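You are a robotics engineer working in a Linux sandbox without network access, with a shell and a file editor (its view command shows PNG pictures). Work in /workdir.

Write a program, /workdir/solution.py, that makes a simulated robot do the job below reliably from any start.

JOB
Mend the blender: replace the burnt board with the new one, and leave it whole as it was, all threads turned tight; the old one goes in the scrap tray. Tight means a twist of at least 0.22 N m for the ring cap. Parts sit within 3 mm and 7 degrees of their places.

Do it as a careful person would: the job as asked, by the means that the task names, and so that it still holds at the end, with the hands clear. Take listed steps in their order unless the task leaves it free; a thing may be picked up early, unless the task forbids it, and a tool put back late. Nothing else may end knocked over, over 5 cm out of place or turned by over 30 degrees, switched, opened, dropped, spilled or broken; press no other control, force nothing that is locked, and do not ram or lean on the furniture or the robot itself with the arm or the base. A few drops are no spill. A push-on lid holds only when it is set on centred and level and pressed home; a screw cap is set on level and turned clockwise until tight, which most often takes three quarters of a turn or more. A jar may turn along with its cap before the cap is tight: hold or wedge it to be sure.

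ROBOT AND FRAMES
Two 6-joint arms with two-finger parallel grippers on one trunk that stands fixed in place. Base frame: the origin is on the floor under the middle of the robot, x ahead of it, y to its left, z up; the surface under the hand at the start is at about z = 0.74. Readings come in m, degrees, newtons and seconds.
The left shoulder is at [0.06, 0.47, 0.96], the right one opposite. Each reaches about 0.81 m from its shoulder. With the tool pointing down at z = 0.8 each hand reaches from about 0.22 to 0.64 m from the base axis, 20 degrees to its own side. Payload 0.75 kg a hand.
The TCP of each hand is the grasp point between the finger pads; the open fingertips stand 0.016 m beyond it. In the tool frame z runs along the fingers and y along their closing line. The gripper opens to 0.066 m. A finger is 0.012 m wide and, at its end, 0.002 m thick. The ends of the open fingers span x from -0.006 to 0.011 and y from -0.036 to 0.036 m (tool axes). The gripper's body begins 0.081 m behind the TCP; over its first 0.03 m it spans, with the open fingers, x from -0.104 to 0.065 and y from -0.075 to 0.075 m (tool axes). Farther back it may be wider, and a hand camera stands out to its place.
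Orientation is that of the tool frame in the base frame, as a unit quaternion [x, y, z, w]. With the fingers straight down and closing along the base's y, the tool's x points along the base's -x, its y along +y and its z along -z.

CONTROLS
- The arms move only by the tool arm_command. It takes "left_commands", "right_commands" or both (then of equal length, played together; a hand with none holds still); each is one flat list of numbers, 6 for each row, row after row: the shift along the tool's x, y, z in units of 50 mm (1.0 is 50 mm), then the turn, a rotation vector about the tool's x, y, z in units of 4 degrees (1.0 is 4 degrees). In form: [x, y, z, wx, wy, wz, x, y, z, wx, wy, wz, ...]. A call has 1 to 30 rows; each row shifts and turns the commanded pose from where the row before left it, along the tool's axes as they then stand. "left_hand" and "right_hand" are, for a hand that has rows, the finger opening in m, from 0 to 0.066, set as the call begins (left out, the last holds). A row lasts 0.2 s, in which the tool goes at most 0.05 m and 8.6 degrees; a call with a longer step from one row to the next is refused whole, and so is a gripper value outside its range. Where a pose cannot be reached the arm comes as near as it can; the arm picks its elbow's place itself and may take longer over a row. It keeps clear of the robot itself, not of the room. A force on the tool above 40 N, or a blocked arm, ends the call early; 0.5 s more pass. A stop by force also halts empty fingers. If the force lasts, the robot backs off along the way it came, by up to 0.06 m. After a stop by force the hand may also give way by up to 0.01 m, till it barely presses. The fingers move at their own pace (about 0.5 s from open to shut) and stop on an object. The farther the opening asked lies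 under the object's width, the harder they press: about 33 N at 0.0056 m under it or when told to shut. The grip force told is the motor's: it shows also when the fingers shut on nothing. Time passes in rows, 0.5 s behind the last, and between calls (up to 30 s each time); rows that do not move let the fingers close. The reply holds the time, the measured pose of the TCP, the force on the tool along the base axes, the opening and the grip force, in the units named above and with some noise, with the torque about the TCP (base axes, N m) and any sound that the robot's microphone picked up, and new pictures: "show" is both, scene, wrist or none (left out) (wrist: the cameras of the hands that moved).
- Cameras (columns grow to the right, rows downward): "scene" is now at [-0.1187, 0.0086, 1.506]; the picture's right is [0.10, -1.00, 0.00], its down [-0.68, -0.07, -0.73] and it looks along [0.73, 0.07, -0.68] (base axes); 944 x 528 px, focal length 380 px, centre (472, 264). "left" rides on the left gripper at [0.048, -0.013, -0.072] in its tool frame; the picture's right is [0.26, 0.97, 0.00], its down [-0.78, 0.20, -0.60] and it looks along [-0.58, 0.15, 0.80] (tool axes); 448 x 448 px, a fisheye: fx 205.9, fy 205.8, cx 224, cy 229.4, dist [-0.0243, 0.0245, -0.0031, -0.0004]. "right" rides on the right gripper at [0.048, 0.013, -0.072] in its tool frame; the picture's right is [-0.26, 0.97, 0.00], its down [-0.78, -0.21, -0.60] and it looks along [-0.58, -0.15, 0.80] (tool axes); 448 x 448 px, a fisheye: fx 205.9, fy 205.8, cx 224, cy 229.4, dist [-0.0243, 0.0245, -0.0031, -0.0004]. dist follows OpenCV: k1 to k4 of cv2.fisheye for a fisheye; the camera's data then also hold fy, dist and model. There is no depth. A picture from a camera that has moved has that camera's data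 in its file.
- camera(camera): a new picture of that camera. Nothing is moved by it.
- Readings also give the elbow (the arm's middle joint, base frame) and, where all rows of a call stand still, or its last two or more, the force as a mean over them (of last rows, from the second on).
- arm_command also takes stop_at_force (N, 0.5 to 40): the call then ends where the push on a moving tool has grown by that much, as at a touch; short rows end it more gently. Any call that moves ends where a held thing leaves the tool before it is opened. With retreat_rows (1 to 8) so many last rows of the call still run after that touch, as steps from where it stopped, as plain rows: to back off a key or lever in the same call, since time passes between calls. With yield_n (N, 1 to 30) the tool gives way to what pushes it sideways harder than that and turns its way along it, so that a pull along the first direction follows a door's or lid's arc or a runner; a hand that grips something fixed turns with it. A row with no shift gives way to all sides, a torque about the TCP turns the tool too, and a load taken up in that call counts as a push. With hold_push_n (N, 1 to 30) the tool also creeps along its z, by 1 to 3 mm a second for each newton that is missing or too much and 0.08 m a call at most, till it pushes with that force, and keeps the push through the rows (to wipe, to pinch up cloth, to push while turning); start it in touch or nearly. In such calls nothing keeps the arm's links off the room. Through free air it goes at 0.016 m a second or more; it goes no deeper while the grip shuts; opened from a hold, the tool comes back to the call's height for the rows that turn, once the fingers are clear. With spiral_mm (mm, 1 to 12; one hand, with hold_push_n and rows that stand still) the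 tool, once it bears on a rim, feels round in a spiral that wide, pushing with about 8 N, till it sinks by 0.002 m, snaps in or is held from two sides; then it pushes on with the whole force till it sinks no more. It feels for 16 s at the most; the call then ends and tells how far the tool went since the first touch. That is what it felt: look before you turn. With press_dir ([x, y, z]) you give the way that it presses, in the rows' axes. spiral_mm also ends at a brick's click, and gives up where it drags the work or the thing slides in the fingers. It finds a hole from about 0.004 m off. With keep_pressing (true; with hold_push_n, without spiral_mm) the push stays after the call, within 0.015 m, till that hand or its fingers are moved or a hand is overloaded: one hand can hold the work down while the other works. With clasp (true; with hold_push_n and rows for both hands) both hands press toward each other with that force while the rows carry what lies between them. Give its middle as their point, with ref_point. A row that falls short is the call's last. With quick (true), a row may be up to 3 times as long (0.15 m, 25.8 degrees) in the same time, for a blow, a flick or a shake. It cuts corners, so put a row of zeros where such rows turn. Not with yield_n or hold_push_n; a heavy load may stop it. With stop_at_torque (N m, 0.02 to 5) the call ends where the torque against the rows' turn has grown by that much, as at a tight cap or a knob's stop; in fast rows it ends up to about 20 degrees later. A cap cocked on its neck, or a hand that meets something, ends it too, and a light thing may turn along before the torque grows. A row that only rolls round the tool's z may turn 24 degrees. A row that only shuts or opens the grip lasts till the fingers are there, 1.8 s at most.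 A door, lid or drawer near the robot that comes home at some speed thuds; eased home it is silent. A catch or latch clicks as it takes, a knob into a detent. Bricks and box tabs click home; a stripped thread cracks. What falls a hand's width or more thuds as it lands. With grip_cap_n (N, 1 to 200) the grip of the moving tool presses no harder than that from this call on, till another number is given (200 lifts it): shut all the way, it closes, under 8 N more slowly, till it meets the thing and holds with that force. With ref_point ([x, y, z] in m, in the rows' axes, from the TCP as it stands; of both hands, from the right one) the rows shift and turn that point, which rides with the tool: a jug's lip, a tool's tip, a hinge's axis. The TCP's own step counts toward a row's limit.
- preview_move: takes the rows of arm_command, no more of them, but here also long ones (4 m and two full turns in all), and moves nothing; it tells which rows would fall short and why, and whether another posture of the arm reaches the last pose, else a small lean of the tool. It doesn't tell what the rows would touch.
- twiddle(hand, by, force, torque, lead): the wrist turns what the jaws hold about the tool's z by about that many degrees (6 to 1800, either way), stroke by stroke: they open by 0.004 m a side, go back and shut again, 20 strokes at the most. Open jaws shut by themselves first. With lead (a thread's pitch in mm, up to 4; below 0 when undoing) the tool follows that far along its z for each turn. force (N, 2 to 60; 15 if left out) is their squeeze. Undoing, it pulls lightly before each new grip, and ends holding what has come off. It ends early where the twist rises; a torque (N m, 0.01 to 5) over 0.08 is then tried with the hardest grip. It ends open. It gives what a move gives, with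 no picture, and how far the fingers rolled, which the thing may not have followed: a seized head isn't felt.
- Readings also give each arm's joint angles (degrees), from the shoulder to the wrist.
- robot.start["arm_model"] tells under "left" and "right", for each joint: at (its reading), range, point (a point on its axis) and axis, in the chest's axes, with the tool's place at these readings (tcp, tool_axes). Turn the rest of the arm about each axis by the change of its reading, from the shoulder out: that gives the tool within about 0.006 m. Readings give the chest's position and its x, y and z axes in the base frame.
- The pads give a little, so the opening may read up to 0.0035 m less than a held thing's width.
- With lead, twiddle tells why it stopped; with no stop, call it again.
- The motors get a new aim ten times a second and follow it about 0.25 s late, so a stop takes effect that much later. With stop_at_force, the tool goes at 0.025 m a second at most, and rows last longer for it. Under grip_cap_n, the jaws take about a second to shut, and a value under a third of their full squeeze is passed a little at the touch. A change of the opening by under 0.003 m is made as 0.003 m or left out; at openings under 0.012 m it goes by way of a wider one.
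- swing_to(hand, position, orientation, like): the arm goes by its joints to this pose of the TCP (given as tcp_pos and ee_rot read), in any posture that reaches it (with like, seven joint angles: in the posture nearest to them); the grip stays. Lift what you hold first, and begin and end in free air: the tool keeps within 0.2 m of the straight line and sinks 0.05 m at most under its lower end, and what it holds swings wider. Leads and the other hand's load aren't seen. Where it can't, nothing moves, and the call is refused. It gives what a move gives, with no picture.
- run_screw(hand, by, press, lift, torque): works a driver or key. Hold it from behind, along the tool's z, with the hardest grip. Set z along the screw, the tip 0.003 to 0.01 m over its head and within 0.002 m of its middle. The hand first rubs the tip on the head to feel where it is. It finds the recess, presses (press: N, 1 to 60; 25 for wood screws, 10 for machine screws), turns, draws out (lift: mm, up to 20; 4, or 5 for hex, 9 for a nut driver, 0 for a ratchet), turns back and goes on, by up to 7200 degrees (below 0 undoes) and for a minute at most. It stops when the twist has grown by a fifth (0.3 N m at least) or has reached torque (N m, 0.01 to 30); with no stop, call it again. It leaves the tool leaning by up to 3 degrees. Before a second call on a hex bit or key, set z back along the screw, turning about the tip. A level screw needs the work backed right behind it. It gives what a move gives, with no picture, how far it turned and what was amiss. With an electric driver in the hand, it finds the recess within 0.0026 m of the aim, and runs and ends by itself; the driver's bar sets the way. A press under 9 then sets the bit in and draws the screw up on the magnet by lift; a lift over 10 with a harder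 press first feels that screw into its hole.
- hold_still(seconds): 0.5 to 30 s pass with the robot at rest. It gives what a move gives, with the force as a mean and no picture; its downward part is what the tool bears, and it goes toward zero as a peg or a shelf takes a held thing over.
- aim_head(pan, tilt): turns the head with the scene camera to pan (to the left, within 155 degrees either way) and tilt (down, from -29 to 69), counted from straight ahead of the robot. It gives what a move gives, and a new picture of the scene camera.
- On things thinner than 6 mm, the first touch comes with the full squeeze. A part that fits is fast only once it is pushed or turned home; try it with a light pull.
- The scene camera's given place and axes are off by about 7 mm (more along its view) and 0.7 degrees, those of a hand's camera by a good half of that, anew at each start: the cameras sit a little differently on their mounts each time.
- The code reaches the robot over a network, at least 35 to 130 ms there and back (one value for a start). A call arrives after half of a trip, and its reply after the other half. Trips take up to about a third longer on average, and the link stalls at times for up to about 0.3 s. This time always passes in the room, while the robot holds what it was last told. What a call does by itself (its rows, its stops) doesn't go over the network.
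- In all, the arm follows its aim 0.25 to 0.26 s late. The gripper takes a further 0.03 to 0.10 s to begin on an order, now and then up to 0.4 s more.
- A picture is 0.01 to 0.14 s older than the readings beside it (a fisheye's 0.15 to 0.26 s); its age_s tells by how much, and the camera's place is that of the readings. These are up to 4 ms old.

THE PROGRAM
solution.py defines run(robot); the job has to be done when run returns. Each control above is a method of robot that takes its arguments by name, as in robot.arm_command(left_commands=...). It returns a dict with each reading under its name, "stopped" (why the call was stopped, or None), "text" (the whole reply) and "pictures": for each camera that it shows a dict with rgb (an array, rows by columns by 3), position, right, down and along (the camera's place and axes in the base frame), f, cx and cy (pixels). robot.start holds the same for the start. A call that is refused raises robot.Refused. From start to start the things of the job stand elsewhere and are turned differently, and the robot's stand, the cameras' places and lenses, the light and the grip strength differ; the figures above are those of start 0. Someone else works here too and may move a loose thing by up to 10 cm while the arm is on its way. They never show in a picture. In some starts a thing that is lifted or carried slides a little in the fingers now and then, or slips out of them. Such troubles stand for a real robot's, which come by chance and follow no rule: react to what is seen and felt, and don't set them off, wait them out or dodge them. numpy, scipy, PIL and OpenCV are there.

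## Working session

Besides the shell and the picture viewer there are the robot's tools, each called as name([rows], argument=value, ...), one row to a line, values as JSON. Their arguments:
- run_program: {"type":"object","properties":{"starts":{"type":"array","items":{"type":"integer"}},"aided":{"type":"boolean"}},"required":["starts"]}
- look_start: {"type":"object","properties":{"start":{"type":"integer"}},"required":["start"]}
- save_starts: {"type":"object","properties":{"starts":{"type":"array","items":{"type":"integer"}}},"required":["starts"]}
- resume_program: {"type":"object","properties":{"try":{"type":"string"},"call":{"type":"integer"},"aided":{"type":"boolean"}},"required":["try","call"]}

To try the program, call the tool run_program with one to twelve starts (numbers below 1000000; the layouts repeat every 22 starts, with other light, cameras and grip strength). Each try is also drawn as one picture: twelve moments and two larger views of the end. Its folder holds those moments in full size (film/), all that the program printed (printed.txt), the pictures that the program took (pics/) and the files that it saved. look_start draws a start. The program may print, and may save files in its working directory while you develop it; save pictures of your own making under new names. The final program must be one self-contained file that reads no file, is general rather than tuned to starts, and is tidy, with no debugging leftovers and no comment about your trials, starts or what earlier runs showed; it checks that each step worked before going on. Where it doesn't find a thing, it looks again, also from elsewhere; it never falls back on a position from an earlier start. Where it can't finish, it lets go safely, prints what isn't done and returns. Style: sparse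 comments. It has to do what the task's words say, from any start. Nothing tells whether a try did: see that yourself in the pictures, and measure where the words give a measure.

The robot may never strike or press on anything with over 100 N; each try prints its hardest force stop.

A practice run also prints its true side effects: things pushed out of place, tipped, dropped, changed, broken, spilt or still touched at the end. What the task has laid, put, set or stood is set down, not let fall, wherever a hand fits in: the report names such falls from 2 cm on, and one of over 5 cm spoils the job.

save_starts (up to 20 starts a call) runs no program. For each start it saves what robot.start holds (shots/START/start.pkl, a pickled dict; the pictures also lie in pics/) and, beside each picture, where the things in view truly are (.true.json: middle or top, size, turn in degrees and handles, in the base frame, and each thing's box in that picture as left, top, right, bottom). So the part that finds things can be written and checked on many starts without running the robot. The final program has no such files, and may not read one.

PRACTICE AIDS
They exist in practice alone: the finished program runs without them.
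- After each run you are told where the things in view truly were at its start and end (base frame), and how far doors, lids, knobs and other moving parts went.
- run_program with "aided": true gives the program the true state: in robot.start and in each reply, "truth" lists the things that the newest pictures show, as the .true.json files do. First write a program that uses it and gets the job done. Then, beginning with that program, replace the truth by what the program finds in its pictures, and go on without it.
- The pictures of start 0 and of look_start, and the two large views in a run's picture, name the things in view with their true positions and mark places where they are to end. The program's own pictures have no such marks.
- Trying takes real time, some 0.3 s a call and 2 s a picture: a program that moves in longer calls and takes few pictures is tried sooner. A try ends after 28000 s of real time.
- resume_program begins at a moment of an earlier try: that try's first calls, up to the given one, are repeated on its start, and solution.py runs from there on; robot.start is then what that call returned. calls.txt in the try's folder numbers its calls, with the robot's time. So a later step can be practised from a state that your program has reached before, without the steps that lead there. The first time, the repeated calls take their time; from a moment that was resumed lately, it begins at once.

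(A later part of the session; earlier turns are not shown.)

```bash
cd /workdir && wc -l src/*.py dev/core.py && cat src/10_geom.py src/20_arm.py
```

```text
   80 src/10_geom.py
  290 src/20_arm.py
  160 src/30_sight.py
  107 src/35_things.py
   87 src/40_calib.py
  247 src/50_bench.py
  409 src/60_job.py
  118 dev/core.py
 1498 total
"""Mends the blender: opens it, swaps the burnt board for the new one and closes it again.

Poses are pairs (position, axes) in the base frame, in metres; angles are degrees unless they are joint angles.
"""
from contextlib import suppress
from itertools import combinations, product, takewhile

import cv2
import numpy as np
from scipy.optimize import least_squares
from scipy.spatial import ConvexHull, KDTree
from scipy.spatial.transform import Rotation

EX, EY, EZ = np.eye(3)
FLAT = np.array([1.0, 1.0, 0.0])
DOWN = np.diag([-1.0, 1.0, -1.0])
TABLE = 0.74


class Trouble(Exception):
    """A step could not be done."""


def turn(vector):
    return Rotation.from_rotvec(vector).as_matrix()


def about(axis, degrees):
    return turn(np.asarray(axis) * np.radians(degrees))


def rotvec(R):
    return Rotation.from_matrix(R).as_rotvec()


def norm(v):
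    return np.linalg.norm(v, axis=-1)


def unit(v):
    return v / (norm(v)[..., None] + 1e-12)


def bearing(v):
    return np.degrees(np.arctan2(v[1], v[0]))


def heading(degrees):
    return about(EZ, degrees)[:, 0]


def wrap(degrees, period=360):
    return (degrees + period / 2) % period - period / 2


def at_height(p, z):
    return np.array([p[0], p[1], z])


def leaning(azimuth, lean, roll=0):
    """Tool axes with the fingers leaning from straight down toward the azimuth."""
    return about(EZ, azimuth) @ about(EY, -lean) @ DOWN @ about(EZ, roll)


def between(start, end, step, angle):
    """Poses on the straight way from one pose to another."""
    spin = rotvec(end[1] @ start[1].T)
    n = int(np.ceil(max(norm(end[0] - start[0]) / step, np.degrees(norm(spin)) / angle, 1)))
    return [(start[0] + (end[0] - start[0]) * t, turn(spin * t) @ start[1]) for t in np.arange(1, n + 1) / n]


def lattice(*axes):
    return np.array(list(product(*axes)), float)


def outside(planes, points):
    """How far the points lie outside a convex solid, at the least."""
    return (points @ planes[:, :3].T + planes[:, 3]).max(1)


# Arm kinematics: joint places in the upright zero posture, from the shoulder.
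SHOULDER = {"left": np.array([0.06, 0.47, 0.96]), "right": np.array([0.06, -0.47, 0.96])}
HANDED = {"left": -1.0, "right": 1.0}
ELBOW, FOREARM, HAND = np.array([0.0596, 0, 0.3]), 0.3, 0.1997
LINKS = np.array([[0, 0, 0], ELBOW, [0, 0, 0], [0, 0, FOREARM], [0, 0, 0], [0, 0, HAND]])
LIMITS = np.radians([[-172, -101, 14, -172, -102, -172], [172, 69, 175, 172, 123, 172]])
EASY = np.radians([0, 0, 90, 0, 60, 0])

# Hand geometry in tool axes; a finger has its pad at y = 0.
FINGER = np.vstack([lattice((-0.002, 0.009), (0, 0.002), [0.0165]), lattice((-0.016, 0.018), (0, 0.02), [-0.025]),
                    lattice((-0.028, 0.023), (0, 0.044), (-0.045, -0.081))])
SOLIDS = [np.vstack([lattice((-0.032, 0.032), (-0.075, 0.075), (-0.081, -0.125)), lattice([0.045], [0], (-0.081, -0.125))]),
          lattice((-0.108, -0.03), (-0.028, 0.028), (-0.081, -0.15)), lattice((0.03, 0.066), (-0.03, 0.03), (-0.062, -0.1)),
          lattice((-0.04, 0.04), (-0.04, 0.04), (-0.125, -0.23))]
FINGER_PLANES, *SOLID_PLANES = [ConvexHull(corners).equations for corners in [FINGER] + SOLIDS]
PAD, OPEN = np.array([0.0036, 0, 0.0115]), 0.066


def fingers(width):
    return [(FINGER + EY * width / 2) * [1, side, 1] for side in (1, -1)]


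def chain(side, q):
    """Tool position, tool axes, joint places and joint axes at the joint angles q."""
    p, R, places, axes = SHOULDER[side], np.eye(3), [], []
    for i, (angle, link) in enumerate(zip(q, LINKS)):
        c, s = np.cos(angle), np.sin(angle)
        places.append(p)
        if i in (0, 3, 5):
            s *= HANDED[side]
            axes.append(R[:, 2] * HANDED[side])
            R = R @ [[c, -s, 0], [s, c, 0], [0, 0, 1]]
        else:
            axes.append(R[:, 1])
            R = R @ [[c, 0, s], [0, 1, 0], [-s, 0, c]]
        p = p + R @ link
    return p, R, np.array(places), np.array(axes)


def lag(side, q):
    """Reading minus command while a joint moves in its positive and in its negative sense; it grows with the links' levers."""
    p, _, places, _ = chain(side, q)
    upper, fore, tool = np.diff(np.vstack([places[[0, 2, 4]], p]), axis=0) @ unit((places[4] - places[0]) * FLAT)
    return np.radians([[-0.11, 1.35 * upper + 0.4 * tool, -0.04, -0.05, 0.9 * tool - 0.16, -0.1],
                       [0.14, 0.55 + 5.35 * upper + 3.5 * fore + tool, 0.65 + 0.4 * tool, 0.05, 0.3 + 0.65 * tool, 0.1]])


def inverse(side, p, R):
    """The two sets of joint angles for a tool pose; none if it is out of reach."""
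    wrist = p - HAND * R[:, 2] - SHOULDER[side]
    upper, skew = norm(ELBOW), np.arctan2(ELBOW[0], ELBOW[2])
    cosine = (wrist @ wrist - upper**2 - FOREARM**2) / (2 * upper * FOREARM)
    if abs(cosine) > 1:
        return np.zeros((0, 6))
    bend, pan = np.arccos(cosine), np.arctan2(wrist[1], wrist[0])
    rise = np.arctan2(norm(wrist[:2]), wrist[2]) - skew
    rise -= np.arctan2(FOREARM * np.sin(bend), upper + FOREARM * np.cos(bend))
    M = (turn(EZ * pan) @ turn(EY * (rise + bend + skew))).T @ R
    a, b, c = np.arctan2(M[1, 2], M[0, 2]), np.arccos(np.clip(M[2, 2], -1, 1)), np.arctan2(M[2, 1], -M[2, 0])
    s = HANDED[side]
    return np.array([[s * pan, rise, bend + skew, s * a, b, s * c],
                     [s * pan, rise, bend + skew, s * a + np.pi, -b, s * c + np.pi]])


class Arm:
    """One arm, moved in calibrated coordinates with its joint friction made up for."""

    def __init__(self, robot, readings, side):
        self.robot, self.readings, self.side = robot, readings, side
        self.offset, self.shift = np.zeros(6), np.zeros(3)
        self.command, self.clearing, self.heard = self.joints(), None, ""
        p, R = self.pose()
        lens = readings["pictures"][side]
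        self.eye = (lens["position"] - p) @ R, R.T @ np.array([lens["right"], lens["down"], lens["along"]]).T

    def read(self, name):
        return self.readings[f"{self.side}_{name}"]

    def joints(self):
        q = np.radians(np.delete(self.read("joint angles"), 2))
        p, _, places, axes = chain(self.side, q)
        J = np.cross(axes, p - places)
        return q + J @ np.linalg.solve(J.T @ J + 0.03 * np.eye(3), self.read("tcp_pos") - p)

    def pose(self, q=None):
        p, R, _, _ = chain(self.side, (self.joints() if q is None else q) + self.offset)
        return p + self.shift, R

    def outward(self, p):
        return bearing(p - self.shift - SHOULDER[self.side])

    def solve(self, p, R, near=EASY):
        options = wrap(inverse(self.side, p - self.shift, R) - self.offset, 2 * np.pi)
        options = options[((options > LIMITS[0]) & (options < LIMITS[1])).all(1)]
        return options[abs(options - near).sum(1).argmin()] if len(options) else None

    def reaches(self, *poses):
        """Whether the poses are in reach with room to spare at every joint, the wrist well bent and always one way."""
        q = [self.solve(*pose) for pose in poses]
        if any(angles is None for angles in q):
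            return False
        spare, wrist = np.minimum(q - LIMITS[0], LIMITS[1] - q), np.array(q)[:, 4]
        return (spare > np.radians([5, 3, 12, 8, 5, 8])).all() and (wrist * np.sign(wrist[0]) > 0.22).all()

    def clearance(self, q, obstacles, width, load=None):
        """Least distance of hand, load and forearm from the obstacles (points with radii), and of the hand from the table."""
        p, R, places, _ = chain(self.side, q + self.offset)
        local = (obstacles[:, :3] - p - self.shift) @ R
        gaps = [outside(FINGER_PLANES, np.c_[local[:, 0], abs(local[:, 1]) - width / 2, local[:, 2]])]
        gaps += [outside(planes, local) for planes in SOLID_PLANES + ([] if load is None else [load.equations])]
        along, seen = unit(places[4] - places[2]), obstacles[:, :3] - self.shift - places[2]
        gaps.append(norm(seen - np.clip(seen @ along, 0, FOREARM)[:, None] * along) - 0.04)
        above = p[2] + self.shift[2] + (np.vstack(SOLIDS) @ R[2]).min() - TABLE - 0.008
        return np.min(gaps - obstacles[:, 3], initial=above)

    def bulk(self):
        """Points with radii that cover the hand and forearm."""
        p, R, places, _ = chain(self.side, self.joints() + self.offset)
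        corners = [(a + b) / 2 for solid in SOLIDS + fingers(self.read("grip_width")) for a, b in product(solid, solid)]
        shell, forearm = np.unique(np.round(corners, 2), axis=0) @ R.T + p, np.linspace(*places[[4, 2]], 7)
        return np.vstack([np.c_[points + self.shift, np.full(len(points), r)] for points, r in ((shell, 0.008), (forearm, 0.045))])

    def rows(self, a, b):
        """The rows from one joint command to another, each with the command at its end."""
        (p, R), (p1, R1) = chain(self.side, a)[:2], chain(self.side, b)[:2]
        row = np.r_[R.T @ (p1 - p) / 0.05, np.degrees(rotvec(R.T @ R1)) / 4]
        if norm(row[:3]) < 0.8 and norm(row[3:]) < 2.1 and abs(b - a).max() < 0.15:
            return [(row, b)]
        return self.rows(a, (a + b) / 2) + self.rows((a + b) / 2, b)

    def send(self, commands, still=2, **options):
        """Plays joint commands as rows of tool motion."""
        stops = [self.command, *commands]
        stops += stops[-1:] * still
        rows = [row for a, b in zip(stops, stops[1:]) for row in self.rows(a, b)]
        for i in range(0, len(rows), 30):
            part, ends = zip(*rows[i:i + 30])
            reply = self.robot.arm_command(**{f"{self.side}_commands": np.ravel(part).tolist()}, **options)
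            self.readings.update(reply)
            self.heard += "".join(line for line in reply["text"].splitlines() if line.startswith("heard"))
            self.command = self.joints() if reply["stopped"] else ends[-1]
            if reply["stopped"]:
                raise Trouble(f"the {self.side} arm stopped: {reply['stopped']}")

    def plan(self, poses):
        path = [self.joints()]
        for p, R in poses:
            q = self.solve(p, R, path[-1])
            if q is None or abs(q - path[-1]).max() > 1.5:
                raise Trouble(f"the {self.side} arm cannot reach {p.round(3)}")
            path.append(q)
        return path[1:]

    def track(self, path):
        """Follows joint angles, leading each joint by its friction."""
        at, command, commands, sense = self.joints(), self.command, [], np.zeros(6)
        for q in path:
            moving, lags = np.sign(q - at) * (abs(q - at) > 6e-4), lag(self.side, q)
            lead = np.where(moving > 0, *lags)
            if (moving * (moving - sense)).any():
                commands.append(np.where(moving != 0, at - 0.85 * lead - 0.15 * lags.mean(0), command))
            at, sense = np.where(moving != 0, q, at), np.where(moving != 0, moving, sense)
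            command = np.where(moving != 0, q - lead, command)
            commands.append(command)
        self.send(commands)

    def line(self, p, R, step=0.02):
        """Goes straight to a pose; returns by how much the tool stays off it."""
        self.track(self.plan(between(self.pose(), (p, R), step, 5)))
        return self.pose()[0] - p

    def error(self, p, R, point=PAD):
        at, axes = self.pose()
        return at + axes @ point - p - R @ point

    def bears(self):
        return self.read("wrist_force")[2] > 8

    def steer(self, p, R, point, gain=0.3):
        """Goes to a pose and returns the error at a point of the tool; what the joints miss by is made up for next time."""
        self.line(p, R)
        error, q = self.error(p, R, point), self.joints()
        if not self.bears():
            self.command = self.command + gain * (q - self.solve(p, R, q)) * (2 if norm(error) > 0.003 else 1)
        return error

    def settle(self, p, R, within=0.001, point=PAD):
        for _ in range(4):
            error = norm(self.steer(p, R, point) * [1, 1, 0.6])
            if error < within:
                break
        if error > 0.006:
            raise Trouble(f"the {self.side} hand does not get to {p.round(3)}")

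    def lower(self, p, R, to=0.0, point=PAD, step=0.003, guided=0.0):
        """Comes down in short steps to a height above a pose, or until the tool bears on something; returns its height."""
        height = self.error(p, R, point)[2]
        for level in np.linspace(height, to, int(abs(height - to) / step) + 2)[1:]:
            before, height = height, level + self.steer(p + EZ * level, R, point, 0.3 * (level > guided))[2]
            if height - level > 0.007 or (self.bears() and before - height < 0.6 * step):
                break
        return height

    def slack(self, q):
        """The command under which no joint creeps."""
        return q - lag(self.side, q).mean(0)

    def relax(self, **options):
        self.send([self.slack(self.joints())], **options)

    def swing(self, q):
        """Goes to the joint angles by the robot's own planning, after which the command is known exactly."""
        p, R = chain(self.side, q)[:2]
        like = np.insert(np.degrees(q), 2, 0).tolist()
        self.readings.update(self.robot.swing_to(
            hand=self.side, position=p.tolist(), orientation=Rotation.from_matrix(R).as_quat().tolist(), like=like))
        self.command = q

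    def resync(self):
        """The robot's commanded pose drifts as rows turn and shift it; this sets it anew where the arm is."""
        with suppress(self.robot.Refused):
            self.swing(self.slack(self.joints()))

    def ascent(self, q):
        """Postures that take the hand straight up as far as it goes, and from there back over the shoulder."""
        while True:
            yield q
            p, R = self.pose(q)
            wrist = p - self.shift - HAND * R[:, 2] - SHOULDER[self.side]
            spare = np.sqrt(max(0.603**2 - (wrist[2] + 0.03)**2, 0)) - norm(wrist[:2])
            higher = self.solve(p + EZ * 0.03 + unit(wrist * FLAT) * min(spare, 0), R, q)
            if higher is None or abs(higher - q).max() > 0.6 or p[2] > 1.05:
                break
            q = higher
        yield from np.linspace(q, np.r_[q[0], np.radians([-20, 95]), q[3:]], 9)[1:]

    def route(self, goal, obstacles, load):
        """Joint angles that lead to the goal clear of the obstacles, as low as may be."""
        start, width = self.joints(), self.read("grip_width")
        tips = np.vstack(fingers(width) + ([] if load is None else [load.points]))

        def room(q):
            p, R = self.pose(q)
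            return min(self.clearance(q, obstacles, width, load), p[2] + (tips @ R[2]).min() - TABLE)

        def clear(q):
            return room(q) >= min(0.025, *[gap - 0.003 + 0.15 * norm(self.pose(q)[0] - p) for gap, p in ends])

        def crossing(a, b):
            """The wrist passes its stretched posture by the pitch joint alone."""
            near = min(a, b, key=lambda q: abs(q[4]))
            return [a] + [np.r_[near[:4], 0.2 * np.sign(q[4]), near[5]] for q in (a, b) if a[4] * b[4] < 0] + [b]

        ends = [(room(q), self.pose(q)[0]) for q in (start, goal)]
        up, down = [list(takewhile(lambda q: room(q) > min(gap - 0.004, 0.008), self.ascent(q)))
                    for q, (gap, _) in zip((start, goal), ends)]
        for i, j in sorted(product(range(len(up)), range(len(down))), key=lambda pair: sum(pair) + 0.1 * max(pair)):
            stops = crossing(up[i], down[j])
            steps = np.vstack([np.linspace(a, b, int(abs(b - a).max() / 0.04) + 2) for a, b in zip(stops, stops[1:])])
            if all(clear(q) for k in range(8) for q in steps[k::8]):
                return up[1:i] + stops + down[:j][::-1]
        raise Trouble(f"the {self.side} arm finds no way to {ends[1][1].round(3)}")

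    def travel(self, p, R, obstacles, load=None):
        goal = self.solve(p, R)
        if goal is None:
            raise Trouble(f"the {self.side} arm cannot reach {p.round(3)}")
        self.clearing = None
        self.send([self.slack(q) for q in self.route(goal, obstacles, load)])
        if abs(self.joints() - goal).max() > 0.2:
            self.swing(self.slack(goal))
        self.resync()
        self.clearing = p, R

    def withdraw(self):
        """Goes up, and then back to the last pose in free air."""
        if self.clearing:
            p, R = self.pose()
            self.line(at_height(p, max(p[2], self.clearing[0][2])), R, 0.006)
            self.line(*self.clearing, 0.01)

    def grip(self, width):
        self.send([], still=3, **{f"{self.side}_hand": float(width)})
        return self.read("grip_width")

    def look(self):
        self.relax(show="wrist")
        return Shot(self.readings["pictures"][self.side], self)
```

```bash
cd /workdir && cat src/30_sight.py src/35_things.py
```

```text
class Shot:
    """A picture; one from a hand camera follows that arm's calibration."""

    def __init__(self, picture, arm=None):
        self.lens, self.arm = picture, arm
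        self.image = picture["rgb"].astype(np.float32)
        self.mask = np.ones(self.image.shape[:2], np.uint8)
        if arm:
            self.q, self.width = arm.joints(), arm.read("grip_width")
            self.cover_hand()

    def cover_hand(self):
        v, u = np.indices(self.mask.shape)
        self.mask = np.uint8((np.hypot(u - self.lens["cx"], v - self.lens["cy"]) < 220) & (v < 400))
        for corners in fingers(self.width):
            corners = np.maximum(corners, [-1, -1, -0.06])
            points = np.vstack([np.linspace(a, b, 6) for a, b in combinations(corners, 2)])
            uv = self.pixels((points - self.arm.eye[0]) @ self.arm.eye[1])
            cv2.fillConvexPoly(self.mask, cv2.convexHull(np.int32(uv.round())), 0)
        self.mask = cv2.erode(self.mask, np.ones((5, 5)))

    def camera(self):
        if not self.arm:
            return np.array(self.lens["position"]), np.array([self.lens[k] for k in ("right", "down", "along")]).T
        p, R = self.arm.pose(self.q)
        return p + R @ self.arm.eye[0], R @ self.arm.eye[1]

    def bend(self, angle):
        return angle * np.polyval(np.r_[self.lens["dist"][::-1], 1], angle**2) if self.arm else np.tan(angle)

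    def pixels(self, local):
        off = np.hypot(local[..., 0], local[..., 1]) + 1e-12
        scale = self.lens["f"] * self.bend(np.minimum(np.arctan2(off, local[..., 2]), 1.5)) / off
        return local[..., :2] * scale[..., None] + [self.lens["cx"], self.lens["cy"]]

    def rays(self, uv):
        flat, angles = (uv - [self.lens["cx"], self.lens["cy"]]) / self.lens["f"], np.linspace(0, 1.4, 500)
        angle = np.interp(norm(flat), self.bend(angles), angles)
        return np.c_[unit(flat) * np.sin(angle)[:, None], np.cos(angle)]

    def project(self, points):
        c, C = self.camera()
        return self.pixels((points - c) @ C)

    def sample(self, uv, image=None):
        return cv2.remap(self.image if image is None else image, np.float32(uv), None, cv2.INTER_LINEAR)

    def shows(self, uv):
        return self.sample(uv.reshape(len(uv), -1, 2), self.mask).reshape(uv.shape[:-1]) > 0


# Colour weights. An outline's rows hold a point, its tangent and the colour that rises toward the tangent's left.
LIGHT, PALE = np.array([0.33, 0.34, 0.33]), np.array([0.5, -1, 0.5])
BLUE, RED, GOLD = np.array([-0.5, -0.5, 1]), np.array([1, -0.5, -0.5]), np.array([1, -0.4, -0.6])
GREEN, MIRRORED = np.array([-0.3, 0.8, -0.6]), np.array([1, 1, -1, -1, -1, 1, 1, 1, 1])


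def edge(a, b, colour, count):
    a, b = np.array(a, float), np.array(b, float)
    points = a + (b - a) * ((np.arange(count) + 0.5) / count)[:, None]
    return np.hstack([points, np.tile(np.r_[unit(b - a), colour], (count, 1))])


def oblong(x, y, z, colour, spacing, centre=(0, 0), corner=0.002):
    sides = []
    for s in (1, -1):
        for a, b in (([x / 2, corner - y / 2], [x / 2, y / 2 - corner]), ([x / 2 - corner, y / 2], [corner - x / 2, y / 2])):
            a, b = np.r_[np.multiply(a, s) + centre, z], np.r_[np.multiply(b, s) + centre, z]
            sides.append(edge(a, b, colour, max(1, round(norm(b - a) / spacing))))
    return np.vstack(sides)


def circle(radius, z, colour, count):
    a = np.linspace(0, 2 * np.pi, count, endpoint=False)
    return np.c_[radius * np.cos(a), radius * np.sin(a), z + 0 * a, -np.sin(a), np.cos(a), 0 * a, np.tile(colour, (count, 1))]


def placed(outline, p, R):
    return np.hstack([outline[:, :3] @ R.T + p, outline[:, 3:6] @ R.T, outline[:, 6:]])


def trace(project, outline):
    """Where an outline lies in a picture, and the normals there."""
    uv = project(outline[:, :3])
    tangent = unit(project(outline[:, :3] + 1e-4 * outline[:, 3:6]) - uv)
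    return uv, tangent[:, ::-1] * [1, -1]


def nearest_edges(shot, uv, normal, colour, reach):
    """The picture's edges of the right colour sense near the given points, and their strengths."""
    steps = np.arange(-reach - 1.5, reach + 1.6, 0.5)
    line = uv[:, None] + steps[:, None] * normal[:, None]
    profile = sum(shot.sample(line + k * normal[:, None, ::-1] * [1, -1]) for k in (-1, 0, 1)) / 3
    profile = np.einsum("ijk,ik->ij", profile, colour)
    slope, steps = profile[:, 3:] - profile[:, :-3], steps[:-3] + 0.75
    before, middle, after = slope[:, :-2], slope[:, 1:-1], slope[:, 2:]
    worth = ((middle > before) & (middle >= after)) * middle.clip(0)**0.5 * np.exp(-(steps[1:-1] / reach)**2)
    best = np.arange(len(uv)), worth.argmax(1)
    a, b, c = before[best], middle[best], after[best]
    offset = steps[1:-1][best[1]] + 0.25 * (a - c) / np.minimum(a - 2 * b + c, -1e-6)
    return uv + offset.clip(-reach - 1, reach + 1)[:, None] * normal, b * (worth.max(1) > 0)


def search(outline, shots, centre, span, yaws=(0,), step=0.002, count=1):
    """The best places for an upright outline within the span around a point: (score, position, axes)."""
    n, pad = np.int32(np.broadcast_to(span, 2) / step), int(norm(outline[:, :2]).max() / step) + 2
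    grid = np.stack(np.meshgrid(*[np.arange(-k - pad, k + pad + 1) * step for k in n], [0], indexing="ij"), -1)[:, :, 0]
    kinds, kind = np.unique(outline[:, [2, 6, 7, 8]].round(4), axis=0, return_inverse=True)
    fields = []
    for height, *colour in kinds:
        total, views = 0, 0.5
        for shot in shots:
            uv = shot.project(grid + centre + EZ * height)
            flat = cv2.GaussianBlur(shot.sample(uv, cv2.blur(shot.image @ np.float32(colour), (2, 2))), (0, 0), 1)
            slope, shown = np.dstack(np.gradient(flat)), shot.shows(uv)[..., None]
            total, views = total + shown * slope / (norm(slope)[..., None] + 3), views + shown
        fields.append(np.float32(total / views))
    scores = np.zeros((len(yaws), *(2 * n + 1)), np.float32)
    for score, yaw in zip(scores, yaws):
        for row, k in zip(placed(outline, 0, about(EZ, yaw)), kind.ravel()):
            i, j = np.int32((row[:2] / step).round()) + pad
            part = fields[k][i:i + score.shape[0], j:j + score.shape[1]]
            score += part[..., 1] * np.float32(row[3]) - part[..., 0] * np.float32(row[4])
    best, found = scores.max(0) / len(outline), []
    for _ in range(count):
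        i, j = np.unravel_index(best.argmax(), best.shape)
        found.append((best[i, j], grid[i + pad, j + pad] + centre, about(EZ, yaws[scores[:, i, j].argmax()])))
        best[max(i - pad, 0):i + pad, max(j - pad, 0):j + pad] = -1
    return found


def refine(outline, shots, p, R, spread, reaches=(8, 5, 3, 2, 2)):
    """Fits an outline's pose, loose by the spread (m and degrees, its own axes); also tells how much of it was seen."""
    spread, x = np.r_[spread[:3], np.radians(spread[3:]), 0.3] + 1e-6, np.zeros(7)
    faces = [outline if (shot.camera()[0] - p) @ R[:, 2] > 0 else outline * MIRRORED for shot in shots]

    def pose(x):
        return p + R @ x[:3], R @ turn(x[3:6])

    def misfit(x):
        at, axes = pose(x)
        gaps = [((shot.project(points @ axes.T + at) - uv) * normal).sum(1) for shot, points, uv, normal in seen]
        return np.concatenate(gaps) + x[6]

    for reach in reaches:
        seen, shown = [], 0
        for shot, face in zip(shots, faces):
            uv, normal = trace(shot.project, placed(face, *pose(x)))
            found, strength = nearest_edges(shot, uv, normal, face[:, 6:], reach)
            good = shot.shows(uv) & (strength > 4)
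            seen.append((shot, face[good, :3], found[good], normal[good]))
            shown += shot.shows(uv).sum()
        for _ in range(3):
            gaps = misfit(x)
            J = np.array([misfit(x + d) - gaps for d in np.diag(spread * 1e-3)]) * 1e3
            weight = 1 / (1 + (gaps / (0.3 * reach))**2)
            x = x - spread * np.linalg.solve((J * weight) @ J.T + np.eye(7), (J * weight) @ gaps + x / spread)
    return (abs(misfit(x)) < 1).sum() / max(shown, 0.6 * len(outline)), *pose(x)


# Outlines of the things. Boards have x toward the contacts and z out of the bare back; the others count from their top.
CONTACTS = np.vstack([oblong(0.008, 0.003, 0.0008, GOLD, 0.003, (0.0212, y), 0.001) for y in 0.0044 * np.arange(-2.5, 3)])
CONTACT_ROW = oblong(0.008, 0.025, 0.0008, GOLD, 0.0016, (0.0212, 0), 0.001)
NEW_EDGES, BURNT_EDGES = [oblong(0.052, 0.03, 0.0008, colour, 0.004) for colour in (GREEN, GOLD / 2 - LIGHT / 2)]
BLOCK_EDGES = oblong(0.044, 0.07, 0, LIGHT + PALE, 0.005, corner=0.004)
BLOCK = np.vstack([BLOCK_EDGES, oblong(0.002, 0.0306, 0, -LIGHT, 0.002, corner=0.0007)])
TRAY = oblong(0.128, 0.169, 0, RED, 0.008, corner=0.005)
NEST = np.vstack([oblong(0.067, 0.075, 0, BLUE, 0.006, corner=0.004), oblong(0.067, 0.107, -0.0195, PALE + LIGHT / 2, 0.006)])
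KNOB = np.vstack([circle(0.0156, 0, -LIGHT, 32), circle(0.0182, 0, PALE + LIGHT / 2, 24)])
RING = np.vstack([circle(0.025, 0, PALE + LIGHT / 3, 48), circle(0.004, 0, -LIGHT, 8)])
SHELL = np.vstack([circle(0.0245, 0, PALE + LIGHT / 3, 40), circle(0.0213, 0, -LIGHT, 32)])
BODY = np.vstack([circle(0.028, -0.006, PALE + LIGHT / 2, 40), oblong(0.006, 0.036, 0.006, -LIGHT, 0.003, (-0.0068, 0), 0.001)])
SEAM = circle(0.0285, 0.1005, -LIGHT, 60)[20:41]
# Heights of the tops of the things where they belong.
BLOCK_TOP, TRAY_TOP, NEST_TOP, BODY_TOP, SHELL_TOP, RING_TOP, KNOB_TOP = 0.757, 0.775, 0.7655, 0.872, 0.941, 0.953, 0.967
WHOLE = np.vstack([NEST, placed(KNOB, EZ * (KNOB_TOP - NEST_TOP), np.eye(3)),
                   placed(RING[:48:2], EZ * (RING_TOP - NEST_TOP), np.eye(3))])
UPRIGHT, OVERTURNED = np.array([-EZ, EY, EX]).T, np.diag([1.0, -1.0, -1.0])


def box(x, y, z):
    return lattice(*[np.linspace(a, b, int((b - a) / 0.009) + 2) for a, b in ((-x / 2, x / 2), (-y / 2, y / 2), z)])


def drum(radius, z):
    return np.vstack([circle(radius, h, LIGHT, 14)[:, :3] for h in np.linspace(*z, int((z[1] - z[0]) / 0.012) + 2)])


def hand(p, R, grasp):
    """The tool pose for a thing's pose and a grasp: the pads' middle and the tool's axes, in the thing's axes."""
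    return p + R @ (grasp[0] - grasp[1] @ PAD), R @ grasp[1]


class Thing:
    """A thing's outlines from near and far, its bulk, its height when it lies on the table, and where it is."""

    def __init__(self, name, outline, solid, rest, period=0, rough=None):
        self.name, self.outline, self.solid, self.rest, self.period = name, outline, solid, rest, period
        self.rough = outline if rough is None else rough
        self.yaws = np.arange(-period / 2, period / 2, 6) if period else [0]
        self.p, self.R, self.seated = None, np.eye(3), False
        self.arm, self.grasp, self.width = None, None, 0

    def points(self):
        return np.c_[self.solid @ self.R.T + self.p, np.full(len(self.solid), 0.003)]

    def fit(self, shots, starts, spread, **options):
        """Takes the pose that fits the pictures best; tells whether it fits well enough."""
        spread = np.multiply(spread, [1, 1, 1, 1, 1, self.period > 0])
        support, p, R = max((refine(self.outline, shots, *start, spread, **options) for start in starts), key=lambda fit: fit[0])
        if support > 0.45:
            self.p, self.R = p, R
        return support > 0.45

    def measure(self, shots, span):
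        _, p, R = search(self.rough, shots, self.p, span, self.yaws, 0.001)[0]
        return self.fit(shots, [(p, R if self.period else self.R)], [0.003, 0.003, 0.004, 0.5, 0.5, 5])

    def measure_held(self, shot):
        starts = [(self.p + self.R @ [x, 0, z], self.R) for x, z in ((0, 0), (0.004, 0), (-0.004, 0), (0, -0.004))]
        return self.fit([shot], starts, [0.003, 0.001, 0.002, 0.3, 0.7, 0], reaches=(5, 3, 2, 2))

    def follow(self):
        """Takes the pose from the hand that holds it."""
        p, R = self.arm.pose()
        self.R = R @ self.grasp[1].T
        self.p = p + R @ PAD - self.R @ self.grasp[0]

    def attach(self, arm):
        p, R = arm.pose()
        self.arm, self.grasp = arm, ((p + R @ PAD - self.p) @ self.R, self.R.T @ R)

    def centre(self):
        """The fingers have pushed it to their middle."""
        closing = self.grasp[1][:, 1]
        self.grasp = self.grasp[0] - closing * (closing @ self.grasp[0]), self.grasp[1]

    def in_tool(self, points):
        return (points - self.grasp[0]) @ self.grasp[1] + PAD


class Board(Thing):
    """A circuit board, which may lie on either face and turn in the fingers."""

    def __init__(self, name, edges):
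        super().__init__(name, np.vstack([edges, CONTACTS]), box(0.052, 0.03, (-0.009, 0.001)), TABLE + 0.005, 360,
                         np.vstack([edges, CONTACT_ROW]))

    def measure(self, shots, span):
        places = [search(self.rough, shots, at_height(self.p, TABLE + z), span, self.yaws, 0.001)[0] for z in (0.001, 0.007, 0.014)]
        starts = [(p, R @ about(EY, pitch)) for (_, p, R), pitch in product(places, (0, 11, -11))]
        if not self.fit(shots, starts, [0.003, 0.003, 0.004, 8, 8, 5]):
            return False
        heat_sink = lattice((-0.022, -0.019, -0.016), (-0.008, -0.004, 0, 0.004, 0.008), [0]) @ self.R.T + self.p
        _, green, blue = np.mean([shot.sample(shot.project(heat_sink[None])) for shot in shots], axis=(0, 1, 2))
        if green < 1.4 * blue:
            self.R = self.R @ OVERTURNED
        return True

    def measure_held(self, shot):
        turned = [turn(self.R @ self.grasp[1][:, 1] * np.radians(angle)) for angle in (0, 10, -10)]
        pads = self.p + self.R @ self.grasp[0]
        starts = [(pads + T @ (self.p - pads), T @ self.R) for T in turned]
        free = np.where(abs(self.grasp[1][:, 1]) > 0.7, 0.0008, 0.012)
        return self.fit([shot], starts, [*free, 15, 20, 4], reaches=(5, 3, 2, 2, 1.5, 1.5))
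```

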